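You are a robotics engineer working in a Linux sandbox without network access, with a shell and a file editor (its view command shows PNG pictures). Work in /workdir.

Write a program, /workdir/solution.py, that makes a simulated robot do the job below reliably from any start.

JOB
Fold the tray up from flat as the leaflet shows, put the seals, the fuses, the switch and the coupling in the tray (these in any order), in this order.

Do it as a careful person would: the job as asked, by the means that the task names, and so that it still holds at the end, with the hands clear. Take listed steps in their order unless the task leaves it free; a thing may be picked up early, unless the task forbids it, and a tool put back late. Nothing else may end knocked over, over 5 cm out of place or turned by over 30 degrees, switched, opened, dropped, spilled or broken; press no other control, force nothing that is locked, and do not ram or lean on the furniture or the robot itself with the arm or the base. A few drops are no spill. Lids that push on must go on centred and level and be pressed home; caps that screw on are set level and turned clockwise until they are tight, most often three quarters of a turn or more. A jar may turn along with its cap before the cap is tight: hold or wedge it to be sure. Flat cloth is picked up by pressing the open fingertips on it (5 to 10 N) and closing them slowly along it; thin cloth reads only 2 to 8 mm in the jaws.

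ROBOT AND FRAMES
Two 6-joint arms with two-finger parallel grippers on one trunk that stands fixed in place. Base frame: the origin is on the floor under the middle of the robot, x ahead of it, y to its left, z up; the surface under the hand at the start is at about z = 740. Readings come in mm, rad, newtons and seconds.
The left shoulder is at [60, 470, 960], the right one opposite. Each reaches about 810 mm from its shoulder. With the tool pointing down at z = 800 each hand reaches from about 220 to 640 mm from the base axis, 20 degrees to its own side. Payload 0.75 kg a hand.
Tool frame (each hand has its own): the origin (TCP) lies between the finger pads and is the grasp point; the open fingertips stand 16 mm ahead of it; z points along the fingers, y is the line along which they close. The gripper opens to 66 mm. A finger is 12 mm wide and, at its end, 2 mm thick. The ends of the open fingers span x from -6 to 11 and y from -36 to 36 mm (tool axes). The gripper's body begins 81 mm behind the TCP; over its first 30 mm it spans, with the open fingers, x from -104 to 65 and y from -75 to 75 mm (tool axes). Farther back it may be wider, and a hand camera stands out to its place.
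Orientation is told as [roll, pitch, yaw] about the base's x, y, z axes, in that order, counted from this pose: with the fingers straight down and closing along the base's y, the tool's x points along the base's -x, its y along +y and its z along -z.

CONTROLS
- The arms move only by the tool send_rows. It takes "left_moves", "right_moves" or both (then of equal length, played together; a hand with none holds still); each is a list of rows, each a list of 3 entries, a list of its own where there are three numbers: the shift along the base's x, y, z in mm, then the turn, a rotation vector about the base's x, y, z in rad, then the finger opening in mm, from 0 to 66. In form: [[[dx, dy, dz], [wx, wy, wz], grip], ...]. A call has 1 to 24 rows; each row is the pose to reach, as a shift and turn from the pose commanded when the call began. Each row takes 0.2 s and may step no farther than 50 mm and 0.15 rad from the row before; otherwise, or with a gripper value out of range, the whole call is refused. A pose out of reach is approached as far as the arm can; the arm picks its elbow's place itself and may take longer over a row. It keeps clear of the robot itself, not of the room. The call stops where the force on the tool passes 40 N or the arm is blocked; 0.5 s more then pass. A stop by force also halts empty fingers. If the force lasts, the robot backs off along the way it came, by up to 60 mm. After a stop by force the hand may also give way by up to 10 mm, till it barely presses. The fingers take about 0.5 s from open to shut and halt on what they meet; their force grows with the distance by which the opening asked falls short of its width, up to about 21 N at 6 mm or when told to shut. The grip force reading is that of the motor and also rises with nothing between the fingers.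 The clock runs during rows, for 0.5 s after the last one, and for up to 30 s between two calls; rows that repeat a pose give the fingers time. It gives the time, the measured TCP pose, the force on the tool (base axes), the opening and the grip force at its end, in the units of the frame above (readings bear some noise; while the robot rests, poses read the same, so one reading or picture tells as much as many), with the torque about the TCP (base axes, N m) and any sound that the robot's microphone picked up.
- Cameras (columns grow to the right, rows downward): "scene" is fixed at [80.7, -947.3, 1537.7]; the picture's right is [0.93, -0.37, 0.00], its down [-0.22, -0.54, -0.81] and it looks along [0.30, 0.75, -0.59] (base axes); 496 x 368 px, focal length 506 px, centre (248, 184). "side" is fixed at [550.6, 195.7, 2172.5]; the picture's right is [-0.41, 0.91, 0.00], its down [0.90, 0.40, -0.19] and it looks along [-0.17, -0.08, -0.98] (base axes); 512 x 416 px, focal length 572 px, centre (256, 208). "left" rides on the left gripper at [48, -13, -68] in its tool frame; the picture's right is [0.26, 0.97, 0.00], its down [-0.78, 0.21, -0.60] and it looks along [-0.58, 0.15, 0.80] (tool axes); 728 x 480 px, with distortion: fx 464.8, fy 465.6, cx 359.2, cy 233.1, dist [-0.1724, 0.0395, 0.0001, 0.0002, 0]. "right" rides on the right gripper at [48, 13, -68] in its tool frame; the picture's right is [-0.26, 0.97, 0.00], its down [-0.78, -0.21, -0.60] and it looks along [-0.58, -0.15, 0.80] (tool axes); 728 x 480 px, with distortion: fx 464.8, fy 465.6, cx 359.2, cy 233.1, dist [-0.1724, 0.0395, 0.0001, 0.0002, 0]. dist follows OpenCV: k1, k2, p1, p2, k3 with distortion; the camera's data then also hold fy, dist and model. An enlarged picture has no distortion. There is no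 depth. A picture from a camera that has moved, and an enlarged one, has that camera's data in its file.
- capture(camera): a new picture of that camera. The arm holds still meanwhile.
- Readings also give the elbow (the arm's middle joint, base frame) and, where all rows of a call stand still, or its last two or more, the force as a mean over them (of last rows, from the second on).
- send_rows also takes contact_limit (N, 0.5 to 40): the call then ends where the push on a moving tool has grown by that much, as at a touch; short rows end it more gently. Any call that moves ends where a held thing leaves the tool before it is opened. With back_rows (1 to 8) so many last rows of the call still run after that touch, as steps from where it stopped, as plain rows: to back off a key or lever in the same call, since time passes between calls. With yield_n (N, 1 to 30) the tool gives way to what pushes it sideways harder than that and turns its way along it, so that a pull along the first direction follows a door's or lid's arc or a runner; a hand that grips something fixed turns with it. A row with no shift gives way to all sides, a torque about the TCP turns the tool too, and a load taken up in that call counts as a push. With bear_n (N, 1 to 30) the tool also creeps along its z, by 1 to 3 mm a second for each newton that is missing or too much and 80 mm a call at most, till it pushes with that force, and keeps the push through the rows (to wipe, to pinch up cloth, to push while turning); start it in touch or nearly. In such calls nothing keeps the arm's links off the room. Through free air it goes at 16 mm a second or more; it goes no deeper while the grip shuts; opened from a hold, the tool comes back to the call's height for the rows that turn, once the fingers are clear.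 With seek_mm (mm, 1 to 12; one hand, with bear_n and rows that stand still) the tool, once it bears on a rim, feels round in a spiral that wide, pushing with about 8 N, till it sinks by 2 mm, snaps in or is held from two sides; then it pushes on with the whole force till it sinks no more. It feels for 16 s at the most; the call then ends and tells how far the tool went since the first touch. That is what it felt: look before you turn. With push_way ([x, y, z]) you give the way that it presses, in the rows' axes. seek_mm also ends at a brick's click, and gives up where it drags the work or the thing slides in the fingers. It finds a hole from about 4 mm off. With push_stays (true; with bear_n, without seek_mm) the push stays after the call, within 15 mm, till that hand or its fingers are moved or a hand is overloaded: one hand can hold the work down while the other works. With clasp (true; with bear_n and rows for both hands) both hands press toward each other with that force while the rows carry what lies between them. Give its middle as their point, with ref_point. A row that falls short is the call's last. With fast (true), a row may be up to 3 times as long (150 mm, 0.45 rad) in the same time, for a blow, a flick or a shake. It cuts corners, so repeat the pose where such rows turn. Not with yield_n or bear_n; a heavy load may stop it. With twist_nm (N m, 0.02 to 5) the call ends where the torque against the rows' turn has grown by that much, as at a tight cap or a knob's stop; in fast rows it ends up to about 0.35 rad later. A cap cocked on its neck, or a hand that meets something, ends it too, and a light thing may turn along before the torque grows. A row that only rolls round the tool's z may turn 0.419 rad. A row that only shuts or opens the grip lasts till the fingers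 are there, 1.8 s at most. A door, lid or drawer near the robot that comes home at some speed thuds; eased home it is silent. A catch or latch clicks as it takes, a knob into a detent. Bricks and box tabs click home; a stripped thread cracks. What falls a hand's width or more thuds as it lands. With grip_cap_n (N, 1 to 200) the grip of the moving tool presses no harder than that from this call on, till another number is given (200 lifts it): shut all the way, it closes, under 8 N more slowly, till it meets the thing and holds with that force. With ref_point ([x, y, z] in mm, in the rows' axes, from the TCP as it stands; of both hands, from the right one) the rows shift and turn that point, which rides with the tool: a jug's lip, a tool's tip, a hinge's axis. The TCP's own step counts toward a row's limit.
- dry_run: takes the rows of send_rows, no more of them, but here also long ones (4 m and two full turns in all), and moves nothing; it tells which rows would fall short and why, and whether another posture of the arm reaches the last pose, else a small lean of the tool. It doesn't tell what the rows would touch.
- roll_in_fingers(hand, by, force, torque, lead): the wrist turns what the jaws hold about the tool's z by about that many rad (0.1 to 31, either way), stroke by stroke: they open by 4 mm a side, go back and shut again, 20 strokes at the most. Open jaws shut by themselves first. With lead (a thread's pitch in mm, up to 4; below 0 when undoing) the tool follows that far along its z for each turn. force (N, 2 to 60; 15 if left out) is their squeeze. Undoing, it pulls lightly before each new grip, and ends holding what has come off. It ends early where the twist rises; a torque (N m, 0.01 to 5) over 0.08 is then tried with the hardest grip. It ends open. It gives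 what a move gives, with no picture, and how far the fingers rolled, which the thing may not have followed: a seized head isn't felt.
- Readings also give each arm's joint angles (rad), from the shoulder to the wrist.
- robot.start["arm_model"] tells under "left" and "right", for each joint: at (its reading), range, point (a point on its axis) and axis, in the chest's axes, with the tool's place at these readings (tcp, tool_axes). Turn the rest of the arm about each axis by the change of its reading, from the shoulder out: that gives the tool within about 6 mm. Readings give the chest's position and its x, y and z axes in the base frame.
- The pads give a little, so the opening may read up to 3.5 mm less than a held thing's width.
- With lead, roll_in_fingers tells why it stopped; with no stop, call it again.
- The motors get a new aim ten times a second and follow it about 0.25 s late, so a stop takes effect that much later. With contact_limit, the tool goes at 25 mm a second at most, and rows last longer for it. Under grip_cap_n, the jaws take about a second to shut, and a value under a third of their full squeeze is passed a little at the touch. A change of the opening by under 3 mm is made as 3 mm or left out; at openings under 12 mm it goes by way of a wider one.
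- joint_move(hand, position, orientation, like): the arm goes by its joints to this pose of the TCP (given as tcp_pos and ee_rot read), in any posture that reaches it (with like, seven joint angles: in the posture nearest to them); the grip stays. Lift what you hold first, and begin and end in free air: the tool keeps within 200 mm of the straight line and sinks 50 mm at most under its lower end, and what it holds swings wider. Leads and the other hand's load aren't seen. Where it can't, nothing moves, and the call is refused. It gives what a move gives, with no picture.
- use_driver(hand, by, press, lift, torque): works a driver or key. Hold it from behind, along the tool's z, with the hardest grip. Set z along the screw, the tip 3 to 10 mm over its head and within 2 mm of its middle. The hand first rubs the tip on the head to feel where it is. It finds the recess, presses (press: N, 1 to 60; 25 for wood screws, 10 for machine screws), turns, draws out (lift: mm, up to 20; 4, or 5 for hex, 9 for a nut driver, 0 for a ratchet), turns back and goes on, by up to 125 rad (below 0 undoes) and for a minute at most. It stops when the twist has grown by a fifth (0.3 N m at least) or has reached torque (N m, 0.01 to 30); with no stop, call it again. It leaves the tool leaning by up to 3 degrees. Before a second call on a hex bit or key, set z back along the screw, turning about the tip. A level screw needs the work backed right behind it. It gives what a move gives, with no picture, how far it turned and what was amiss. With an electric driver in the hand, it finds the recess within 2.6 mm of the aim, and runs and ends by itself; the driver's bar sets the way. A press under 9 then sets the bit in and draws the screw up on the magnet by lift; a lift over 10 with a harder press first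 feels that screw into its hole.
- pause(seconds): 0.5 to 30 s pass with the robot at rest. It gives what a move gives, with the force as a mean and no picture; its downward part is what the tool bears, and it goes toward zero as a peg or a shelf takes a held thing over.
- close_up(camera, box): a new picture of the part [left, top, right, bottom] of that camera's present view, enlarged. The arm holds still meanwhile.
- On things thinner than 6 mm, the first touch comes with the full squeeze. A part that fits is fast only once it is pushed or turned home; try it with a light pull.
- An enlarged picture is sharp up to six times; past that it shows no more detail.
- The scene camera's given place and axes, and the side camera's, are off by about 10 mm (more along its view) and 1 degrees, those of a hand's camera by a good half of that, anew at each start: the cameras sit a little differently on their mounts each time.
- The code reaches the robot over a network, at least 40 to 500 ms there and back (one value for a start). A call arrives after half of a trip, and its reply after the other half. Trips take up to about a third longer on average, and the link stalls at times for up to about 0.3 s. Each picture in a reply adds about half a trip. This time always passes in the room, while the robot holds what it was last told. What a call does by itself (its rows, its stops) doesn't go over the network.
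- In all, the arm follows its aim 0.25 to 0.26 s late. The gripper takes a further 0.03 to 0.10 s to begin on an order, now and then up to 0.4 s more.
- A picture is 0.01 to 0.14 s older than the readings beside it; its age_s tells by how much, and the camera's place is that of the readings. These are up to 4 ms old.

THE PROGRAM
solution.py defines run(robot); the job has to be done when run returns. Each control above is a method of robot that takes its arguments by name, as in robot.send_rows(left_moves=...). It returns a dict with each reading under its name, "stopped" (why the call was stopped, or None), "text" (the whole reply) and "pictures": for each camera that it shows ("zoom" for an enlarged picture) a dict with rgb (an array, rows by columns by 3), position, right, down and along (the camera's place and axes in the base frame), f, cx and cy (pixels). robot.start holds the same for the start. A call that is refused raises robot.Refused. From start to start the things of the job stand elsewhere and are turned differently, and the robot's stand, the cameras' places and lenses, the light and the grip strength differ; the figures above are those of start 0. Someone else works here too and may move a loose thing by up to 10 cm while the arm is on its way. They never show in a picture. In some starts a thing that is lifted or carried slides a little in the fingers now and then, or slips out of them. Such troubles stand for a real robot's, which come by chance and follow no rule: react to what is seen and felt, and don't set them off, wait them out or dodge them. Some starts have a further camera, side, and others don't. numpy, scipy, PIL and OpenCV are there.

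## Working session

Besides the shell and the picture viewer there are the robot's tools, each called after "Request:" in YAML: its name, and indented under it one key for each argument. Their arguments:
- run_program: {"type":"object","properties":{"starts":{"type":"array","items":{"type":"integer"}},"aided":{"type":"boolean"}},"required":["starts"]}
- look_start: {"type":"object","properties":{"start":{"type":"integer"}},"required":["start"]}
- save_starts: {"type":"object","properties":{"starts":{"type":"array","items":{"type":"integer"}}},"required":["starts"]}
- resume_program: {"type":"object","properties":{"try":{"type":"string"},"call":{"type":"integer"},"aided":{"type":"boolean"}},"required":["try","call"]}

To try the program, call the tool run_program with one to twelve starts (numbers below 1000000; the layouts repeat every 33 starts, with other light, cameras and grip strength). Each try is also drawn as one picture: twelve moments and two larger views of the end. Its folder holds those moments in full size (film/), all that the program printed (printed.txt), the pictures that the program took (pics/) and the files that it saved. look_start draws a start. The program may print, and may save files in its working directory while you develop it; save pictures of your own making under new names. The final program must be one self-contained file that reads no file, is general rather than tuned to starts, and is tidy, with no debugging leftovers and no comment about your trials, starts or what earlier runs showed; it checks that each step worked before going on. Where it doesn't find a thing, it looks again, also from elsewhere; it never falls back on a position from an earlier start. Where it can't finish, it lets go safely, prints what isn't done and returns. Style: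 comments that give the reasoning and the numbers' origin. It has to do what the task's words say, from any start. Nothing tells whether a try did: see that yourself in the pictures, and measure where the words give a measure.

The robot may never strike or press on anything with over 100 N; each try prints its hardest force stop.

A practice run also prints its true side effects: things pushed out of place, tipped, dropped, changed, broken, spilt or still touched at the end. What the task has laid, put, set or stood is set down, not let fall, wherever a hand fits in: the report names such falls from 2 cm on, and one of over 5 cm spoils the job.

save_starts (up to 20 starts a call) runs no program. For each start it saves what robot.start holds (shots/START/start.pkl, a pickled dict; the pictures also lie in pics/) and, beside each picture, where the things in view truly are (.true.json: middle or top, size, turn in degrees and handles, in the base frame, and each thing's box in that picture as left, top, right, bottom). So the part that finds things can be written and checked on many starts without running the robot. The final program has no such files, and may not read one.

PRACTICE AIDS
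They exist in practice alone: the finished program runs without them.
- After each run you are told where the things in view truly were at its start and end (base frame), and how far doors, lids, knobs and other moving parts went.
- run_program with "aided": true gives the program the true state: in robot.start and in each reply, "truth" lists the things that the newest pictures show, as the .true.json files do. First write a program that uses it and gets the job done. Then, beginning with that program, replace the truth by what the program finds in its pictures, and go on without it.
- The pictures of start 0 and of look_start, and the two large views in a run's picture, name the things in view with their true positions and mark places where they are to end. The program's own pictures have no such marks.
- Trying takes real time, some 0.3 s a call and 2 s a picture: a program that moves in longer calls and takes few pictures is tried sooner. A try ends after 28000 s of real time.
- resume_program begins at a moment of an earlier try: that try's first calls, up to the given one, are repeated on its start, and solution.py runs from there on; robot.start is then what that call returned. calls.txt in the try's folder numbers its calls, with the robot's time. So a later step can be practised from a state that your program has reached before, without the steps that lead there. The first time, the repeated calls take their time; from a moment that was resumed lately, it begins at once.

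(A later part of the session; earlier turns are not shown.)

View /workdir/my/m_scene.png

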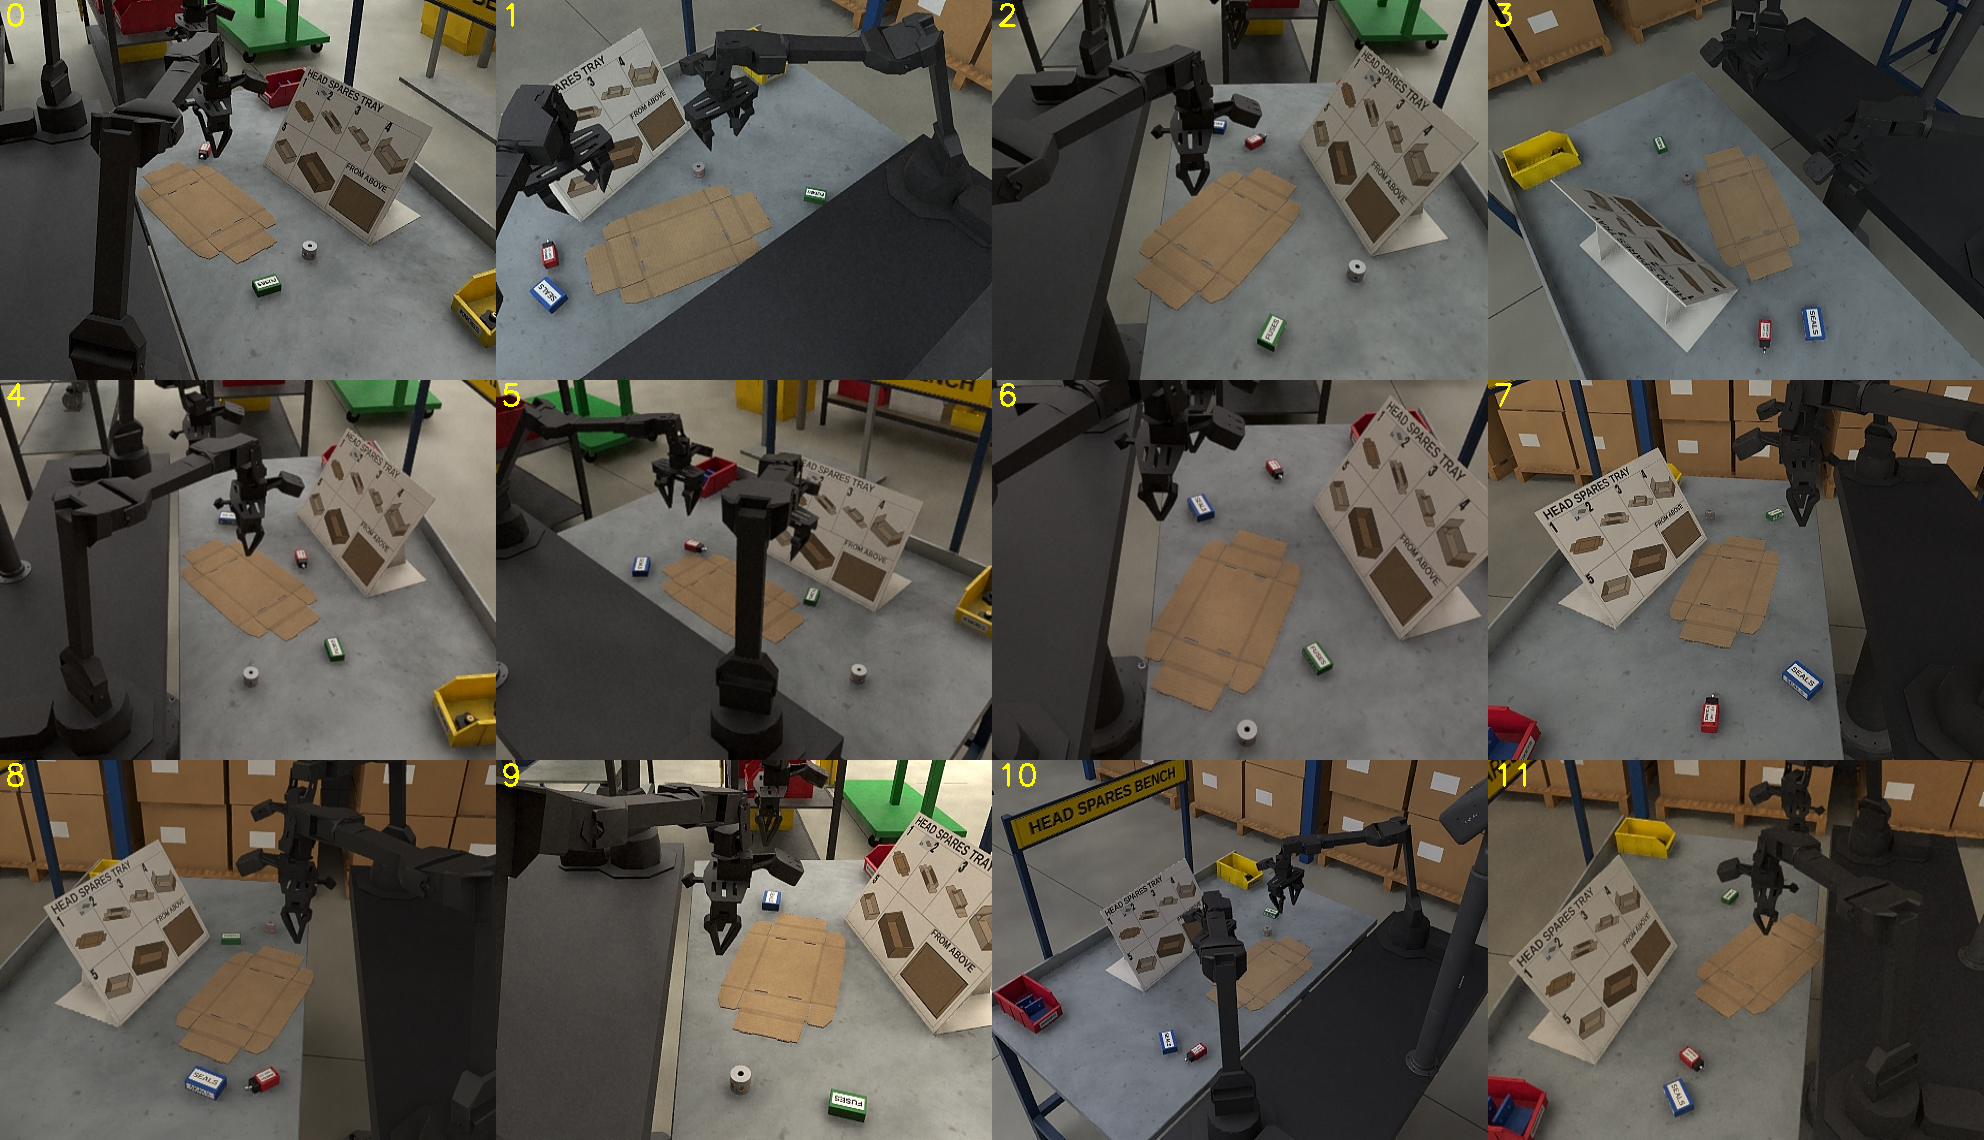

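View /workdir/my/m_side.png

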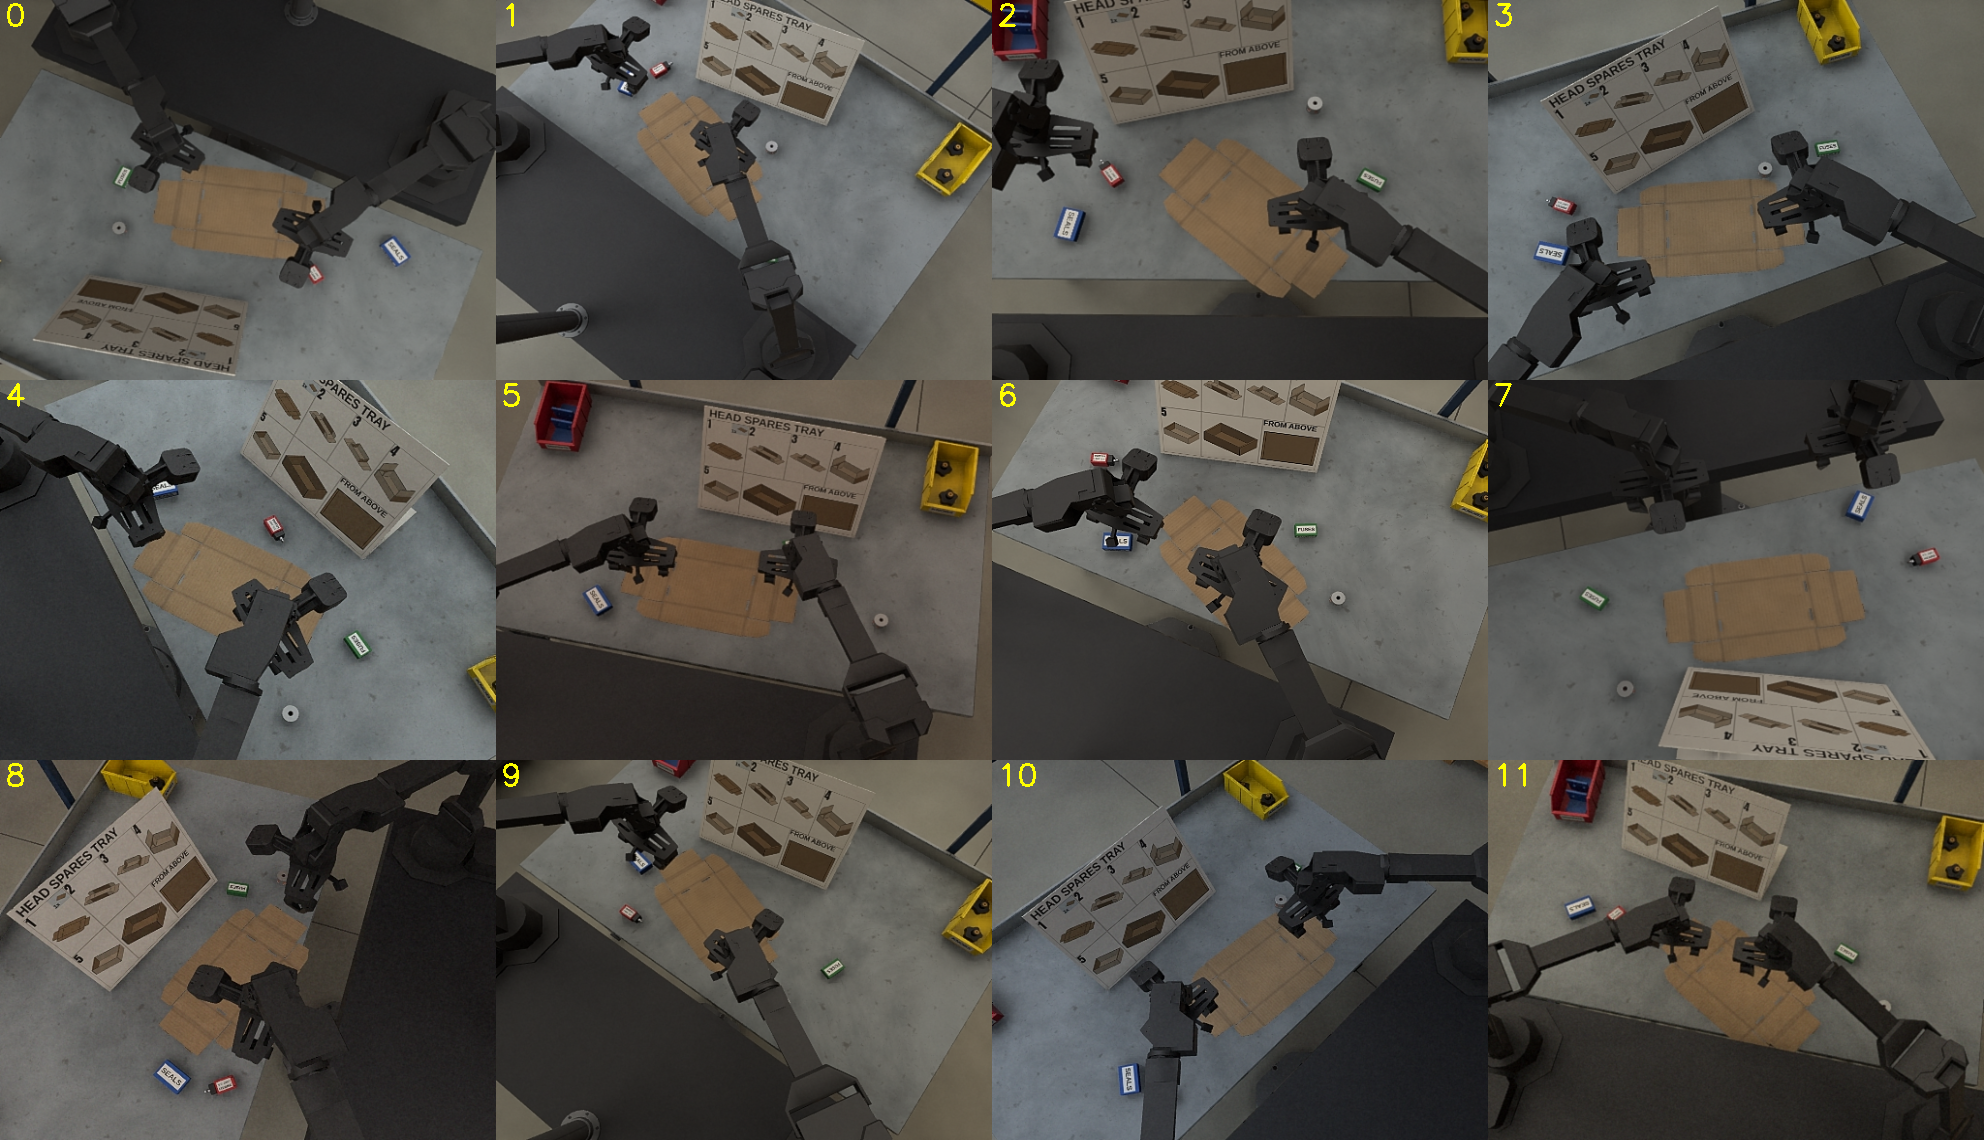

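```bash
cd /workdir; cat > solution.py <<'E'
import numpy as np, cv2
def proj(p,P):
    d=np.array(P)-p['position']; z=d@p['along']
    return p['cx']+p['f']*(d@p['right'])/z, p['cy']+p['f']*(d@p['down'])/z
def run(robot):
    s=robot.start
    print([ (k,type(v)) for k,v in s.items()])
    print([m for m in dir(robot) if not m.startswith('_')])
    r=robot.close_up(camera='scene',box=[20,60,230,280]); print(r['text'])
    print({k:v for k,v in r['pictures']['zoom'].items() if k!='rgb'}, r['pictures']['zoom']['rgb'].shape)
    r=robot.close_up(camera='scene',box=[50,100,140,200])
    r=robot.close_up(camera='scene',box=[100,70,190,160])
    r=robot.close_up(camera='scene',box=[80,150,190,240])
    r=robot.close_up(camera='side',box=[165,170,385,320])
    r=robot.close_up(camera='side',box=[165,180,260,315])
    r=robot.close_up(camera='scene',box=[170,145,300,270])
    print(r.get('truth'))
E
python3 -c "
import json,glob,numpy as np
acc={}
for s in range(33):
    T={}
    for f in glob.glob(f'shots/{s}/pics/*.true.json'):
        for t in json.load(open(f))['things']: T[t['name']]=t
    c=np.array(T['tray']['centre']); 
    a=T.get('tray left outer wall');b=T.get('tray right outer wall')
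    if not(a and b): continue
    ey=np.array(a['centre'])-np.array(b['centre']); ey/=np.linalg.norm(ey); ex=np.cross(ey,[0,0,1])
    R=np.array([ex,ey,[0,0,1]])
    for n,t in T.items():
        if n.startswith('tray'):
            for k in ['centre','top','pivot']:
                if k in t: acc.setdefault((n,k),[]).append(R@(np.array(t[k])-c))
            if 'handles' in t: acc.setdefault((n,'h'),[]).append(R@(np.array(t['handles'][0])-c))
            if 'now' in t: acc.setdefault((n,'now'),[]).append([t['now']]+t['shut_open'])
for k in sorted(acc): print(k,len(acc[k]),np.mean(acc[k],0).round(1),np.std(acc[k],0).round(1))
"
```

```text
('tray', 'centre') 32 [0. 0. 0.] [0. 0. 0.]
('tray back wall', 'centre') 15 [93.1 -0.   0. ] [0.2 0.5 0. ]
('tray back wall', 'now') 15 [ 0. 90.  0.] [0. 0. 0.]
('tray back wall', 'pivot') 15 [66.4 -0.1  0. ] [0.4 0.4 0. ]
('tray front wall', 'centre') 26 [-93.2  -0.1   0. ] [0.3 0.4 0. ]
('tray front wall', 'now') 26 [ 0. 90.  0.] [0. 0. 0.]
('tray front wall', 'pivot') 26 [-66.5  -0.1   0. ] [0.4 0.5 0. ]
('tray inside', 'top') 32 [ 4.  -0.1  2. ] [0.4 0.4 0. ]
('tray left back ear', 'centre') 20 [ 91.6 134.5   0. ] [0.5 0.4 0. ]
('tray left back ear', 'h') 20 [ 87.7 159.5   0. ] [0.3 0.5 0. ]
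('tray left back ear', 'now') 20 [ 0. 90.  0.] [0. 0. 0.]
('tray left back ear', 'pivot') 20 [ 93.6 104.7   0. ] [0.5 0.4 0. ]
('tray left front ear', 'centre') 27 [-91.9 134.3   0. ] [0.5 0.4 0. ]
('tray left front ear', 'h') 27 [-87.7 159.3   0. ] [0.6 0.5 0. ]
('tray left front ear', 'now') 27 [ 0. 90.  0.] [0. 0. 0.]
('tray left front ear', 'pivot') 27 [-93.8 104.9   0. ] [0.5 0.5 0. ]
('tray left inner wall', 'centre') 28 [ -0.2 194.1   0. ] [0.5 0.5 0. ]
('tray left inner wall', 'h') 28 [-2.000e-01  2.125e+02  0.000e+00] [0.5 0.4 0. ]
('tray left inner wall', 'now') 28 [ 0. 90.  0.] [0. 0. 0.]
('tray left inner wall', 'pivot') 28 [-1.000e-01  1.681e+02  0.000e+00] [0.4 0.4 0. ]
('tray left outer wall', 'centre') 32 [ -0.  134.9   0. ] [0.4 0.4 0. ]
('tray left outer wall', 'now') 32 [ 0. 90.  0.] [0. 0. 0.]
('tray left outer wall', 'pivot') 32 [-1.000e-01  1.082e+02  0.000e+00] [0.5 0.3 0. ]
('tray left wall top', 'centre') 32 [ -0.2 164.8   0. ] [0.5 0.4 0. ]
('tray left wall top', 'now') 32 [ 0. 90.  0.] [0. 0. 0.]
('tray left wall top', 'pivot') 32 [ -0.2 161.3   0. ] [0.5 0.3 0. ]
('tray right back ear', 'centre') 21 [  91.9 -134.5    0. ] [0.6 0.5 0. ]
('tray right back ear', 'h') 21 [  87.8 -159.4    0. ] [0.5 0.4 0. ]
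('tray right back ear', 'now') 21 [ 0. 90.  0.] [0. 0. 0.]
('tray right back ear', 'pivot') 21 [  93.7 -105.     0. ] [0.5 0.5 0. ]
('tray right front ear', 'centre') 29 [ -91.7 -134.6    0. ] [0.4 0.5 0.2]
('tray right front ear', 'h') 29 [ -87.7 -159.5    0. ] [0.5 0.5 0.2]
('tray right front ear', 'now') 29 [ 0. 90.  0.] [0. 0. 0.]
('tray right front ear', 'pivot') 29 [ -93.8 -105.1    0. ] [0.5 0.5 0. ]
('tray right inner wall', 'centre') 27 [ 1.000e-01 -1.943e+02  0.000e+00] [0.5 0.4 0.2]
('tray right inner wall', 'h') 27 [ 1.000e-01 -2.124e+02  0.000e+00] [0.6 0.4 0.2]
('tray right inner wall', 'now') 27 [ 0. 90.  0.] [0. 0. 0.]
('tray right inner wall', 'pivot') 27 [ 1.000e-01 -1.682e+02  0.000e+00] [0.5 0.4 0.2]
('tray right outer wall', 'centre') 32 [  -0.  -135.1    0. ] [0.4 0.4 0. ]
('tray right outer wall', 'now') 32 [ 0. 90.  0.] [0. 0. 0.]
('tray right outer wall', 'pivot') 32 [  -0.  -108.3    0. ] [0.5 0.3 0. ]
('tray right wall top', 'centre') 31 [  -0. -165.    0.] [0.5 0.4 0.2]
('tray right wall top', 'now') 31 [ 0. 90.  0.] [0. 0. 0.]
('tray right wall top', 'pivot') 31 [  -0.  -161.4    0. ] [0.5 0.4 0.2]
```

Request:
run_program:
  starts: [7]
  aided: true

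```text
start 7: the program ran to its end; ended at 4 s after 7 calls; force stops 0; side effects: none; picture: runs/003_start7/film.png
truly, at the start (base frame, mm): tray middle [509.0, 64.0, 741.0], turned -97.0 degrees; seals middle [320.0, 360.0, 751.0], turned 140.0 degrees; tray inside top [513.0, 64.0, 743.0], turned -97.0 degrees; fuses middle [399.0, -297.0, 750.0], turned -136.0 degrees; switch middle [491.0, 448.0, 752.0], turned -87.0 degrees; coupling middle [621.0, -264.0, 755.0], turned -29.0 degrees; tray right front ear middle [401.0, -57.0, 741.0], turned to 0.0 degrees (shut 90.0, open 0.0); tray right wall top middle [489.0, -99.0, 741.0], turned to 0.0 degrees (shut 90.0, open 0.0); tray right inner wall middle [485.0, -128.0, 741.0], turned to 0.0 degrees (shut 90.0, open 0.0); tray right outer wall middle [492.0, -69.0, 741.0], turned to 0.0 degrees (shut 90.0, open 0.0); tray left front ear middle [435.0, 209.0, 741.0], turned to 0.0 degrees (shut 90.0, open 0.0); tray front wall middle [417.0, 76.0, 741.0], turned to 0.0 degrees (shut 90.0, open 0.0); tray left outer wall middle [527.0, 198.0, 741.0], turned to 0.0 degrees (shut 90.0, open 0.0); tray left wall top middle [530.0, 228.0, 741.0], turned to 0.0 degrees (shut 90.0, open 0.0); tray left inner wall middle [534.0, 257.0, 741.0], turned to 0.0 degrees (shut 90.0, open 0.0); tray right back ear middle [584.0, -81.0, 741.0], turned to 0.0 degrees (shut 90.0, open 0.0)
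truly, at the end (base frame, mm): tray middle [509.0, 64.0, 741.0], turned -97.0 degrees; seals middle [320.0, 360.0, 751.0], turned 140.0 degrees; tray inside top [513.0, 64.0, 743.0], turned -97.0 degrees; fuses middle [399.0, -297.0, 750.0], turned -136.0 degrees; switch middle [491.0, 448.0, 752.0], turned -87.0 degrees; coupling middle [621.0, -264.0, 755.0], turned -29.0 degrees; tray right front ear middle [401.0, -57.0, 741.0], turned to 0.0 degrees (shut 90.0, open 0.0); tray right wall top middle [489.0, -99.0, 741.0], turned to 0.0 degrees (shut 90.0, open 0.0); tray right inner wall middle [485.0, -128.0, 741.0], turned to 0.0 degrees (shut 90.0, open 0.0); tray right outer wall middle [492.0, -69.0, 741.0], turned to 0.0 degrees (shut 90.0, open 0.0); tray left front ear middle [435.0, 209.0, 741.0], turned to 0.0 degrees (shut 90.0, open 0.0); tray front wall middle [417.0, 76.0, 741.0], turned to 0.0 degrees (shut 90.0, open 0.0); tray left outer wall middle [527.0, 198.0, 741.0], turned to 0.0 degrees (shut 90.0, open 0.0); tray left wall top middle [530.0, 228.0, 741.0], turned to 0.0 degrees (shut 90.0, open 0.0); tray left inner wall middle [534.0, 257.0, 741.0], turned to 0.0 degrees (shut 90.0, open 0.0); tray right back ear middle [584.0, -81.0, 741.0], turned to 0.0 degrees (shut 90.0, open 0.0)
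truly, parts that move: tray right front ear turns from 90 (shut) to 0 (open) degrees: 0 at the start, 0 to 0 on the way, 0 at the end; tray right wall top turns from 90 (shut) to 0 (open) degrees: 0 at the start, 0 to 0 on the way, 0 at the end; tray right inner wall turns from 90 (shut) to 0 (open) degrees: 0 at the start, 0 to 0 on the way, 0 at the end; tray right outer wall turns from 90 (shut) to 0 (open) degrees: 0 at the start, 0 to 0 on the way, 0 at the end; tray left front ear turns from 90 (shut) to 0 (open) degrees: 0 at the start, 0 to 0 on the way, 0 at the end; tray front wall turns from 90 (shut) to 0 (open) degrees: 0 at the start, 0 to 0 on the way, 0 at the end; tray left outer wall turns from 90 (shut) to 0 (open) degrees: 0 at the start, 0 to 0 on the way, 0 at the end; tray left wall top turns from 90 (shut) to 0 (open) degrees: 0 at the start, 0 to 0 on the way, 0 at the end
: 'tray inside', 'top': [513.0, 64.0, 743.0], 'size': [172.0, 106.0], 'yaw': -97.0}, {'name': 'fuses', 'centre': [399.0, -297.0, 750.0], 'size': [55.0, 34.0, 20.0], 'yaw': -136.0, 'tilt': 0, 'foot_top_z': [740.0, 760.0]}, {'name': 'switch', 'centre': [491.0, 448.0, 752.0], 'size': [73.0, 30.0, 24.0], 'yaw': -87.0, 'tilt': 0, 'foot_top_z': [740.0, 764.0]}, {'name': 'coupling', 'centre': [621.0, -264.0, 755.0], 'size': [34.0, 34.0, 30.0], 'yaw': -29.0, 'tilt': 0, 'foot_top_z': [740.0, 770.0]}, {'name': 'tray right front ear', 'centre': [401.0, -57.0, 741.0], 'handles': [[402.0, -83.0, 741.0]], 'moves': 'turns', 'axis': [-0.99, 0.13, 0.0], 'pivot': [403.0, -28.0, 741.0], 'now': 0.0, 'shut_open': [90.0, 0.0]}, {'name': 'tray right wall top', 'centre': [489.0, -99.0, 741.0], 'moves': 'turns', 'axis': [-0.99, 0.13, 0.0], 'pivot': [489.0, -96.0, 741.0], 'now': 0.0, 'shut_open': [90.0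, 0.0]}, {'name': 'tray right inner wall', 'centre': [485.0, -128.0, 741.0], 'handles': [[483.0, -146.0, 741.0]], 'moves': 'turns', 'axis': [-0.99, 0.13, 0.0], 'pivot': [488.0, -102.0, 741.0], 'now': 0.0, 'shut_open': [90.0, 0.0]}, {'name': 'tray right outer wall', 'centre': [492.0, -69.0, 741.0], 'moves': 'turns', 'axis': [-0.99, 0.13, 0.0], 'pivot': [496.0, -43.0, 741.0], 'now': 0.0, 'shut_open': [90.0, 0.0]}, {'name': 'tray left front ear', 'centre': [435.0, 209.0, 741.0], 'handles': [[443.0, 234.0, 741.0]], 'moves': 'turns', 'axis': [0.99, -0.13, 0.0], 'pivot': [430.0, 180.0, 741.0], 'now': 0.0, 'shut_open': [90.0, 0.0]}, {'name': 'tray front wall', 'centre': [417.0, 76.0, 741.0], 'moves': 'turns', 'axis': [0.13, 0.99, 0.0], 'pivot': [444.0, 73.0, 741.0], 'now': 0.0, 'shut_open': [90.0, 0.0]}, {'name': 'tray left outer wall', 'centre': [527.0, 198.0, 741.0], 'moves': 'turns', 'axis': [0.99, -0.13, 0.0], 'pivot': [523.0, 172.0, 741.0], 'now': 0.0, 'shut_open': [90.0, 0.0]}, {'name': 'tray left wall top', 'centre': [530.0, 228.0, 741.0], 'moves': 'turns', 'axis': [0.99, -0.13, 0.0], 'pivot': [530.0, 224.0, 741.0], 'now': 0.0, 'shut_open': [90.0, 0.0]}, {'name': 'tray left inner wall', 'centre': [534.0, 257.0, 741.0], 'handles': [[536.0, 275.0, 741.0]], 'moves': 'turns', 'axis': [0.99, -0.13, 0.0], 'pivot': [531.0, 231.0, 741.0], 'now': 0.0, 'shut_open': [90.0, 0.0]}, {'name': 'tray right back ear', 'centre': [584.0, -81.0, 741.0], 'handles': [[576.0, -105.0, 741.0]], 'moves': 'turns', 'axis': [-0.99, 0.13, 0.0], 'pivot': [589.0, -51.0, 741.0], 'now': 0.0, 'shut_open': [90.0, 0.0]}]
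```

```bash
cd /workdir; ls -R runs | head -60; head -c 1500 runs/003_start7/printed.txt; cat runs/003_start7/calls.txt
```

```text
runs:
003_start7

runs/003_start7:
calls.txt
film
film.png
pics
printed.txt
solution.py

runs/003_start7/film:
00_0s.png
01_0s.png
02_0s.png
03_0s.png
04_0s.png
05_0s.png
06_4s.png
07_4s.png
08_4s.png
09_4s.png
10_4s.png
11_4s.png

runs/003_start7/pics:
000_left.json
000_left.png
000_right.json
000_right.png
000_scene.json
000_scene.png
000_side.json
000_side.png
001_zoom.json
001_zoom.png
002_zoom.json
002_zoom.png
003_zoom.json
003_zoom.png
004_zoom.json
004_zoom.png
005_zoom.json
005_zoom.png
006_zoom.json
006_zoom.png
007_zoom.json
007_zoom.png
[('stopped', <class 'NoneType'>), ('text', <class 'str'>), ('t', <class 'float'>), ('left_tcp_pos', <class 'list'>), ('left_ee_rot', <class 'list'>), ('left_wrist_force', <class 'list'>), ('left_torque', <class 'list'>), ('left_finger_gap', <class 'float'>), ('left_finger_force', <class 'float'>), ('left_joint angles', <class 'list'>), ('left_elbow', <class 'list'>), ('right_tcp_pos', <class 'list'>), ('right_ee_rot', <class 'list'>), ('right_wrist_force', <class 'list'>), ('right_torque', <class 'list'>), ('right_finger_gap', <class 'float'>), ('right_finger_force', <class 'float'>), ('right_joint angles', <class 'list'>), ('right_elbow', <class 'list'>), ('chest position', <class 'list'>), ('chest axes', <class 'list'>), ('truth', <class 'list'>), ('pictures', <class 'dict'>), ('arm_model', <class 'dict'>)]
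['Refused', 'start']
1.67 times; it has an f, cx and cy of its own
{'position': array([ 395.5,  828.5, 1368.9]), 'right': array([-0.9937, -0.1118,  0.    ]), 'down': array([-0.0681,  0.6059, -0.7926]), 'along': array([ 0.0886, -0.7877, -0.6097]), 'f': 608.2, 'cx': 414.8, 'cy': 207.4, 'age_s': 0.045} (368, 496, 3)
[{'name': 'tray', 'centre': [509.0, 64.0, 741.0], 'size': [216.0, 133.0, 3.0], 'yaw': -97.0, 'tilt': 0, 'foot_top_z': [740.0, 743.0]}, {'name': 'seals', 'centre': [320.0, 360.0, 751.0], 'size': [70.0, 45.0, 22.0], 'yaw': 140.0, 'tilt': 0, 'foot_top_z': [740.0, 762.0]}, {'name': 'tray inside', 'top': [513.0, 64.0, 743.0], 'size': [172.0, 106.0], 'yaw': -97.0}, {'1 0.2 s close_up
2 0.7 s close_up
3 1.2 s close_up
4 1.7 s close_up
5 2.2 s close_up
6 2.7 s close_up
7 3.2 s close_up
```

```bash
cd /workdir; python3 -c "
import cv2,numpy as np
ims=[cv2.imread(f'runs/003_start7/pics/00{i}_zoom.png') for i in range(1,8)]
print([i.shape for i in ims])
W=np.zeros((1260,1560,3),np.uint8)
for k,im in enumerate(ims[1:]):
    y=(k//3)*420;x=(k%3)*520;W[y:y+im.shape[0],x:x+im.shape[1]]=im
cv2.imwrite('my/a.png',W[:840])
"
```

```text
[(368, 496, 3), (368, 496, 3), (368, 496, 3), (368, 496, 3), (416, 512, 3), (416, 512, 3), (368, 496, 3)]
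```

View /workdir/my/a.png

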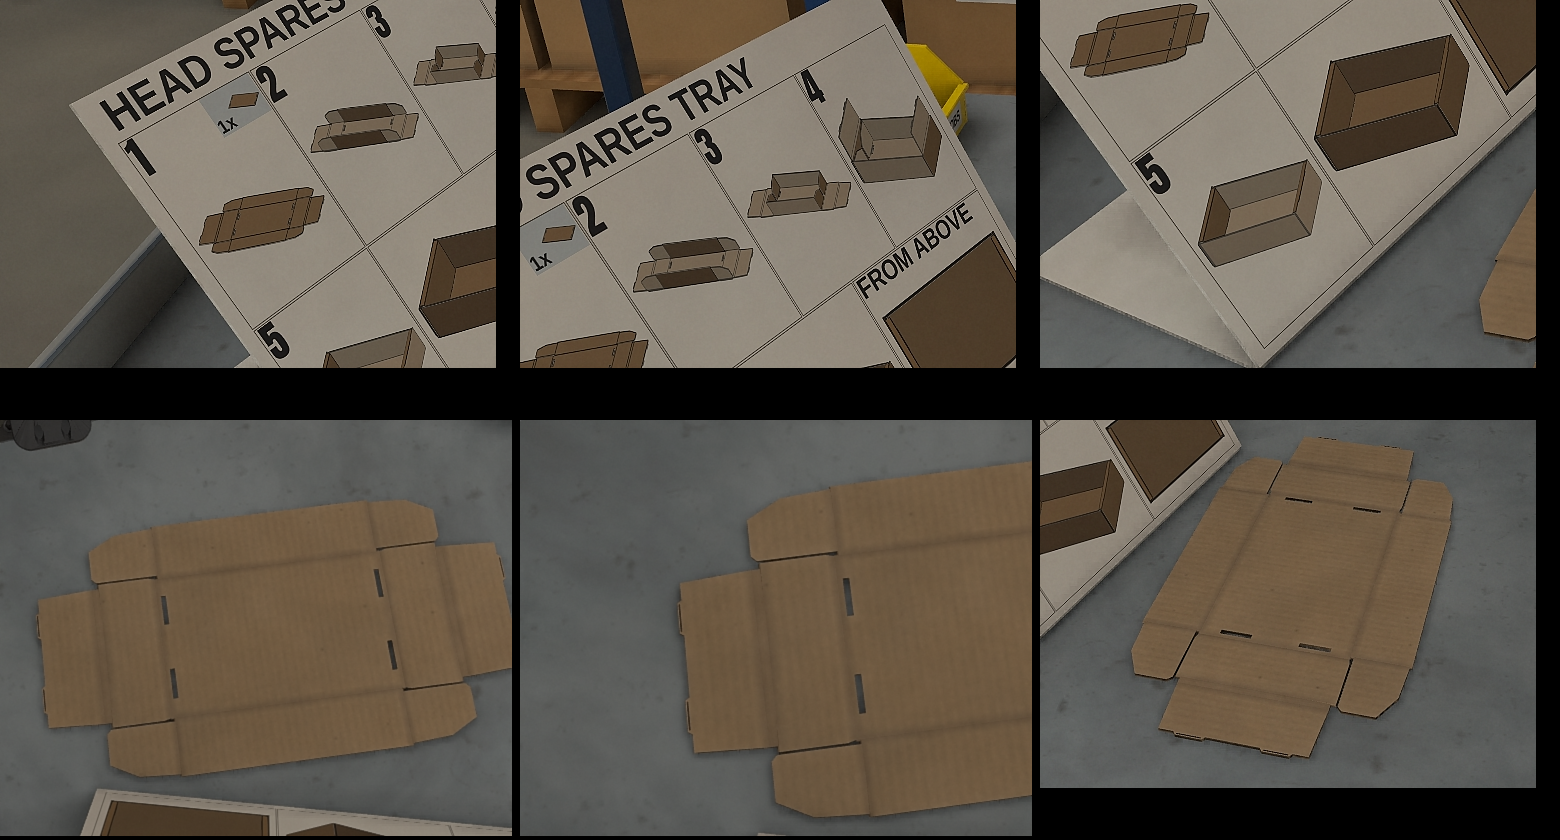

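```bash
cd /workdir; python3 -m pip list 2>/dev/null | head -30
cat > lib0.py <<'E'
import numpy as np, cv2, pickle
from scipy.spatial.transform import Rotation as Rot
R0=np.diag([-1.,1.,-1.])
A=np.array
def unit(v): v=np.asarray(v,float); return v/np.linalg.norm(v)
def rpy2R(e): return Rot.from_euler('xyz',e).as_matrix()@R0
def R2rpy(R): return Rot.from_matrix(R@R0).as_euler('xyz')
def rv(R): return Rot.from_matrix(R).as_rotvec()
def ex(v): return Rot.from_rotvec(v).as_matrix()
def Rz(a): return ex([0,0,a])
def tool(z,xhint):
    z=unit(z); x=unit(A(xhint,float)-z*(A(xhint,float)@z)); return np.column_stack([x,np.cross(z,x),z])
np.set_printoptions(precision=1,suppress=True,linewidth=160)
class Bot:
    def __init__(s,robot):
        s.r=robot; s.last=robot.start; s.truth={}
        s.cp={h:s.p(h) for h in('left','right')}; s.cR={h:s.R(h) for h in('left','right')}
        s.g={h:s.last[h+'_finger_gap'] for h in('left','right')}
        s.note(robot.start)
    def note(s,r):
        if 'left_tcp_pos' in r: s.last=r
        for t in r.get('truth',[]) or []: s.truth[t['name']]=t
        return r
    def p(s,h): return A(s.last[h+'_tcp_pos'],float)
    def R(s,h): return rpy2R(s.last[h+'_ee_rot'])
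    def F(s,h): return A(s.last[h+'_wrist_force'],float)
    def rows(s,h,way,v,w):
        out=[];p,R,g=s.cp[h],s.cR[h],s.g[h]
        for q,Q,gg in way:
            q=p if q is None else A(q,float); Q=R if Q is None else Q; gg=g if gg is None else gg
            d=rv(Q@R.T); n=max(1,int(np.ceil(max(np.linalg.norm(q-p)/v,np.linalg.norm(d)/w)-1e-6)))
            for i in range(1,n+1): out.append((p+(q-p)*i/n,ex(d*i/n)@R,gg))
            p,R,g=q,Q,gg
        return out
    def go(s,v=30,w=0.14,say=True,**kw):
        ways={h:kw.pop(h) for h in('left','right') if h in kw}
        rs={h:s.rows(h,way if isinstance(way,list) else [way],v,w) for h,way in ways.items()}
        n=max(map(len,rs.values()))
        for h in rs: rs[h]+= [rs[h][-1]]*(n-len(rs[h]))
        for i in range(0,n,24):
            a={h+'_moves':[[(p-s.cp[h]).tolist(),rv(R@s.cR[h].T).tolist(),float(g)] for p,R,g in rs[h][i:i+24]] for h in rs}
            r=s.note(s.r.send_rows(**a,**kw))
            for h in rs:
                s.cp[h],s.cR[h],s.g[h]=rs[h][min(i+23,n-1)]
                if r['stopped'] or 'bear_n' in kw or 'yield_n' in kw: s.cp[h]=s.p(h)
            if r['stopped']: break
        if say:
            for h in rs: print(' ',h[0],'t%.1f'%r['t'],'at',s.p(h),'err',s.p(h)-rs[h][-1][0],'rot',np.degrees(rv(s.R(h)@rs[h][-1][1].T)),'F',s.F(h),'gap',r[h+'_finger_gap'],r['stopped'] or '',[v for k,v in r.items() if 'sound' in k] or '')
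        return r
    def cap(s,c): return s.note(s.r.capture(camera=c))['pictures'][c]
    def zoom(s,c,P,half):
        p=s.r.start['pictures'][c]; u,v=proj(p,P); d=(A(P)-p['position'])@p['along']; k=half*p['f']/d; H,W=p['rgb'].shape[:2]
        b=[max(0,u-k*W/H),max(0,v-k),min(W,u+k*W/H),min(H,v+k)]
        return s.note(s.r.close_up(camera=c,box=[int(x) for x in b]))['pictures']['zoom']
    def ang(s):
        t=s.truth
        print('   tray',t['tray']['centre'],t['tray']['yaw'],t['tray'].get('tilt'),{''.join(w[0] for w in n.split()[1:]):v['now'] for n,v in t.items() if 'now' in v})
def proj(p,P):
    d=A(P,float)-p['position']; z=d@p['along']
    return p['cx']+p['f']*(d@p['right'])/z, p['cy']+p['f']*(d@p['down'])/z
E
cat > e.py <<'E'
def run(robot):
    b=Bot(robot)
    D=rpy2R([0,0,0])
    r=b.go(left=([330,230,850],D,66),right=([330,-230,850],D,66))
    print(r['text'],list(r),list(r['pictures']))
    b.cap('left');b.cap('right');b.cap('side')
    b.zoom('scene',b.p('left')+[0,0,50],110)
    b.go(left=([330,230,850],D,0),right=([330,-230,850],D,0))
    b.cap('left');b.cap('right')
    b.zoom('scene',b.p('left')+[0,0,50],110)
    b.zoom('scene',b.p('right')+[0,0,50],110)
    b.go(left=([330,260,790],D,0))
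    for d in ([3,0,0],[3,0,0],[3,0,0],[-3,0,0],[-3,0,0],[-3,0,0],[0,0,3],[0,0,3],[0,0,3],[0,0,-3],[0,0,-3],[0,0,-3]):
        b.go(left=(b.cp['left']+d,None,None))
    r=b.go(left=([330,260,730],D,0),contact_limit=5,v=5)
    print(r['text'])
    b.cap('left')
    b.zoom('scene',b.p('left')+[0,0,20],60)
    b.go(left=(None,None,None))
    b.go(left=(b.cp['left']+[0,0,-5],None,None))
    b.go(left=(b.cp['left']+[0,0,-5],None,None))
    b.go(left=(b.cp['left']+[0,0,-5],None,None))
    b.cap('left')
    b.go(left=(b.cp['left']+[0,0,60],None,None))
    r=robot.dry_run(left_moves=[[[100,-400,-50],[0,0,0],0]]); print(r['text'])
E
cat lib0.py e.py > solution.py
```

```text
(no output)
```

Request:
run_program:
  starts: [28]
  aided: true

```text
start 28: the program ran to its end; ended at 29 s after 33 calls; force stops 1, the hardest at 46 N; side effects: none; picture: runs/004_start28/film.png
truly, at the start (base frame, mm): tray middle [336.0, 2.0, 741.0], turned -93.0 degrees; seals middle [235.0, 368.0, 751.0], turned 68.0 degrees; tray inside top [340.0, 1.0, 743.0], turned -93.0 degrees; fuses middle [249.0, -272.0, 750.0], turned 147.0 degrees; switch middle [467.0, 201.0, 752.0], turned -29.0 degrees; coupling middle [213.0, -202.0, 755.0], turned -114.0 degrees; tray right front ear middle [237.0, -127.0, 741.0], turned to 0.0 degrees (shut 90.0, open 0.0); tray right outer wall middle [328.0, -133.0, 741.0], turned to 0.0 degrees (shut 90.0, open 0.0); tray left outer wall middle [344.0, 136.0, 741.0], turned to 0.0 degrees (shut 90.0, open 0.0); tray left wall top middle [345.0, 166.0, 741.0], turned to 0.0 degrees (shut 90.0, open 0.0); tray left inner wall middle [347.0, 195.0, 741.0], turned to 0.0 degrees (shut 90.0, open 0.0); tray front wall middle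 [243.0, 7.0, 741.0], turned to 0.0 degrees (shut 90.0, open 0.0); tray right wall top middle [326.0, -163.0, 741.0], turned to 0.0 degrees (shut 90.0, open 0.0); tray left front ear middle [252.0, 141.0, 741.0], turned to 0.0 degrees (shut 90.0, open 0.0); tray right inner wall middle [325.0, -192.0, 741.0], turned to 0.0 degrees (shut 90.0, open 0.0); tray left back ear middle [435.0, 130.0, 741.0], turned to 0.0 degrees (shut 90.0, open 0.0)
truly, at the end (base frame, mm): tray middle [336.0, 2.0, 741.0], turned -93.0 degrees; seals middle [235.0, 368.0, 751.0], turned 68.0 degrees; tray inside top [340.0, 1.0, 743.0], turned -93.0 degrees; fuses middle [249.0, -272.0, 750.0], turned 147.0 degrees; switch middle [467.0, 201.0, 752.0], turned -29.0 degrees; coupling middle [213.0, -202.0, 755.0], turned -114.0 degrees; tray left inner wall middle [347.0, 195.0, 741.0], turned to 0.0 degrees (shut 90.0, open 0.0); tray left wall top middle [345.0, 166.0, 741.0], turned to 0.0 degrees (shut 90.0, open 0.0); tray right inner wall middle [325.0, -192.0, 741.0], turned to 0.0 degrees (shut 90.0, open 0.0); tray right wall top middle [326.0, -163.0, 741.0], turned to 0.0 degrees (shut 90.0, open 0.0); tray left outer wall middle [344.0, 136.0, 741.0], turned to 0.0 degrees (shut 90.0, open 0.0); tray right outer wall middle [328.0, -133.0, 741.0], turned to 0.0 degrees (shut 90.0, open 0.0); tray left front ear middle [252.0, 141.0, 741.0], turned to 0.0 degrees (shut 90.0, open 0.0); tray right back ear middle [420.0, -138.0, 741.0], turned to 0.0 degrees (shut 90.0, open 0.0); tray right front ear middle [237.0, -127.0, 741.0], turned to 0.0 degrees (shut 90.0, open 0.0); tray left back ear middle [435.0, 130.0, 741.0], turned to 0.0 degrees (shut 90.0, open 0.0)
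truly, parts that move: tray right front ear turns from 90 (shut) to 0 (open) degrees: 0 at the start, 0 to 0 on the way, 0 at the end; tray right outer wall turns from 90 (shut) to 0 (open) degrees: 0 at the start, 0 to 0 on the way, 0 at the end; tray left outer wall turns from 90 (shut) to 0 (open) degrees: 0 at the start, 0 to 0 on the way, 0 at the end; tray left wall top turns from 90 (shut) to 0 (open) degrees: 0 at the start, 0 to 0 on the way, 0 at the end; tray left inner wall turns from 90 (shut) to 0 (open) degrees: 0 at the start, 0 to 0 on the way, 0 at the end; tray front wall turns from 90 (shut) to 0 (open) degrees: 0 at the start, 0 to 0 on the way, 0 at the end; tray right wall top turns from 90 (shut) to 0 (open) degrees: 0 at the start, 0 to 0 on the way, 0 at the end; tray left front ear turns from 90 (shut) to 0 (open) degrees: 0 at the start, 0 to 0 on the way, 0 at the end
.4] rot [0.2 0.4 0.1] F [ 7.1 -4.1 -7.4] gap 0.0  
  l t16.6 at [325.6 264.6 794.3] err [-4.4  4.6 -4.7] rot [0.3 0.6 0.1] F [ 6.5 -3.7 -8.2] gap 0.0  
  l t17.6 at [325.7 264.5 794.4] err [-4.3  4.5 -1.6] rot [0.3 0.5 0.1] F [ 4.8 -4.1 -4.5] gap 0.0  
  l t18.5 at [327.2 263.1 794.6] err [-2.8  3.1  1.6] rot [-0.1 -0.   0.1] F [ 7.3 -4.5 -0.8] gap 0.0  
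  l t19.5 at [328.2 262.2 794.6] err [-1.8  2.2  4.6] rot [-0.4 -0.3  0.1] F [ 3.6 -1.9  0.9] gap 0.0  
  l t22.4 at [330.  260.5 756.2] err [ 0.   0.5 26.2] rot [-0.8 -0.9  0.1] F [-2.5  1.8  1.2] gap 0.0 stopped in row 11 (left hand): the force on the tool changed by as much as was asked; the commanded pose now lies on the row's line, as far along as the tool got 
t: 22.4
left_tcp_pos: [330.0, 260.5, 756.2]
left_ee_rot: [-0.014, -0.016, 0.002]
left_wrist_force: [-2.5, 1.8, 1.2]
left_torque: [-0.22, -0.27, -0.04]
left_finger_gap: 0.0
left_finger_force: 25.8
left_joint angles: [0.658, 0.422, 0.0, 2.155, 0.005, 0.543, 0.656]
left_elbow: [200.1, 362.0, 1209.0]
right_tcp_pos: [329.2, -231.2, 855.7]
right_ee_rot: [0.011, -0.003, -0.002]
right_wrist_force: [0.0, 0.0, 0.3]
right_torque: [0.03, 0.14, -0.02]
right_finger_gap: 0.0
right_finger_force: 25.4
right_joint angles: [0.723, 0.215, 0.0, 2.023, 0.007, 0.897, 0.719]
right_elbow: [150.8, -389.0, 1241.2]
left joints allow a turn about the tool's z of: [3.665, -2.269]
chest position: [0.1, 0.0, 959.9]
chest axes: [[1.0, 0.0, 0.0], [0.0, 1.0, 0.0001], [0.0, -0.0001, 1.0]]
stopped in row 11 (left hand): the force on the tool changed by as much as was asked; the commanded pose now lies on the row's line, as far along as the tool got
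  l t24.0 at [329.9 260.6 756.3] err [-0.1  0.1  0.1] rot [-0.8 -0.8  0.1] F [-2.3  2.6  0. ] gap 0.0  
  l t24.9 at [330.3 260.2 756.3] err [ 0.3 -0.3  5.1] rot [-0.9 -0.9  0.1] F [-3.4  3.8 11.4] gap 0.0  
  l t25.9 at [330.5 260.2 756.2] err [ 0.5 -0.3 10. ] rot [-0.9 -1.  -0. ] F [-8.4  6.5 26.4] gap 0.0  
  l t27.1 at [330.4 258.9 756.3] err [ 0.4 -1.6 15.1] rot [-1.1 -1.  -0. ] F [-2.9  0.9  0. ] gap 0.0 stopped in row 1 (left hand): the force on the tool passed its limit at 46 N (the readings are from after the stop); the commanded pose is now the measured one 
  l t28.6 at [326.1 263.1 805.6] err [ -4.3   4.2 -10.7] rot [-0.   0.  -0.1] F [-1.2  1.7 -8.2] gap 0.0  
left hand would fall short: row 1 (row 1: joint 2 at its end (1 is at the shoulder); short by 114.0 mm and 0.0 rad; no clear posture reaches the last pose from here)
```

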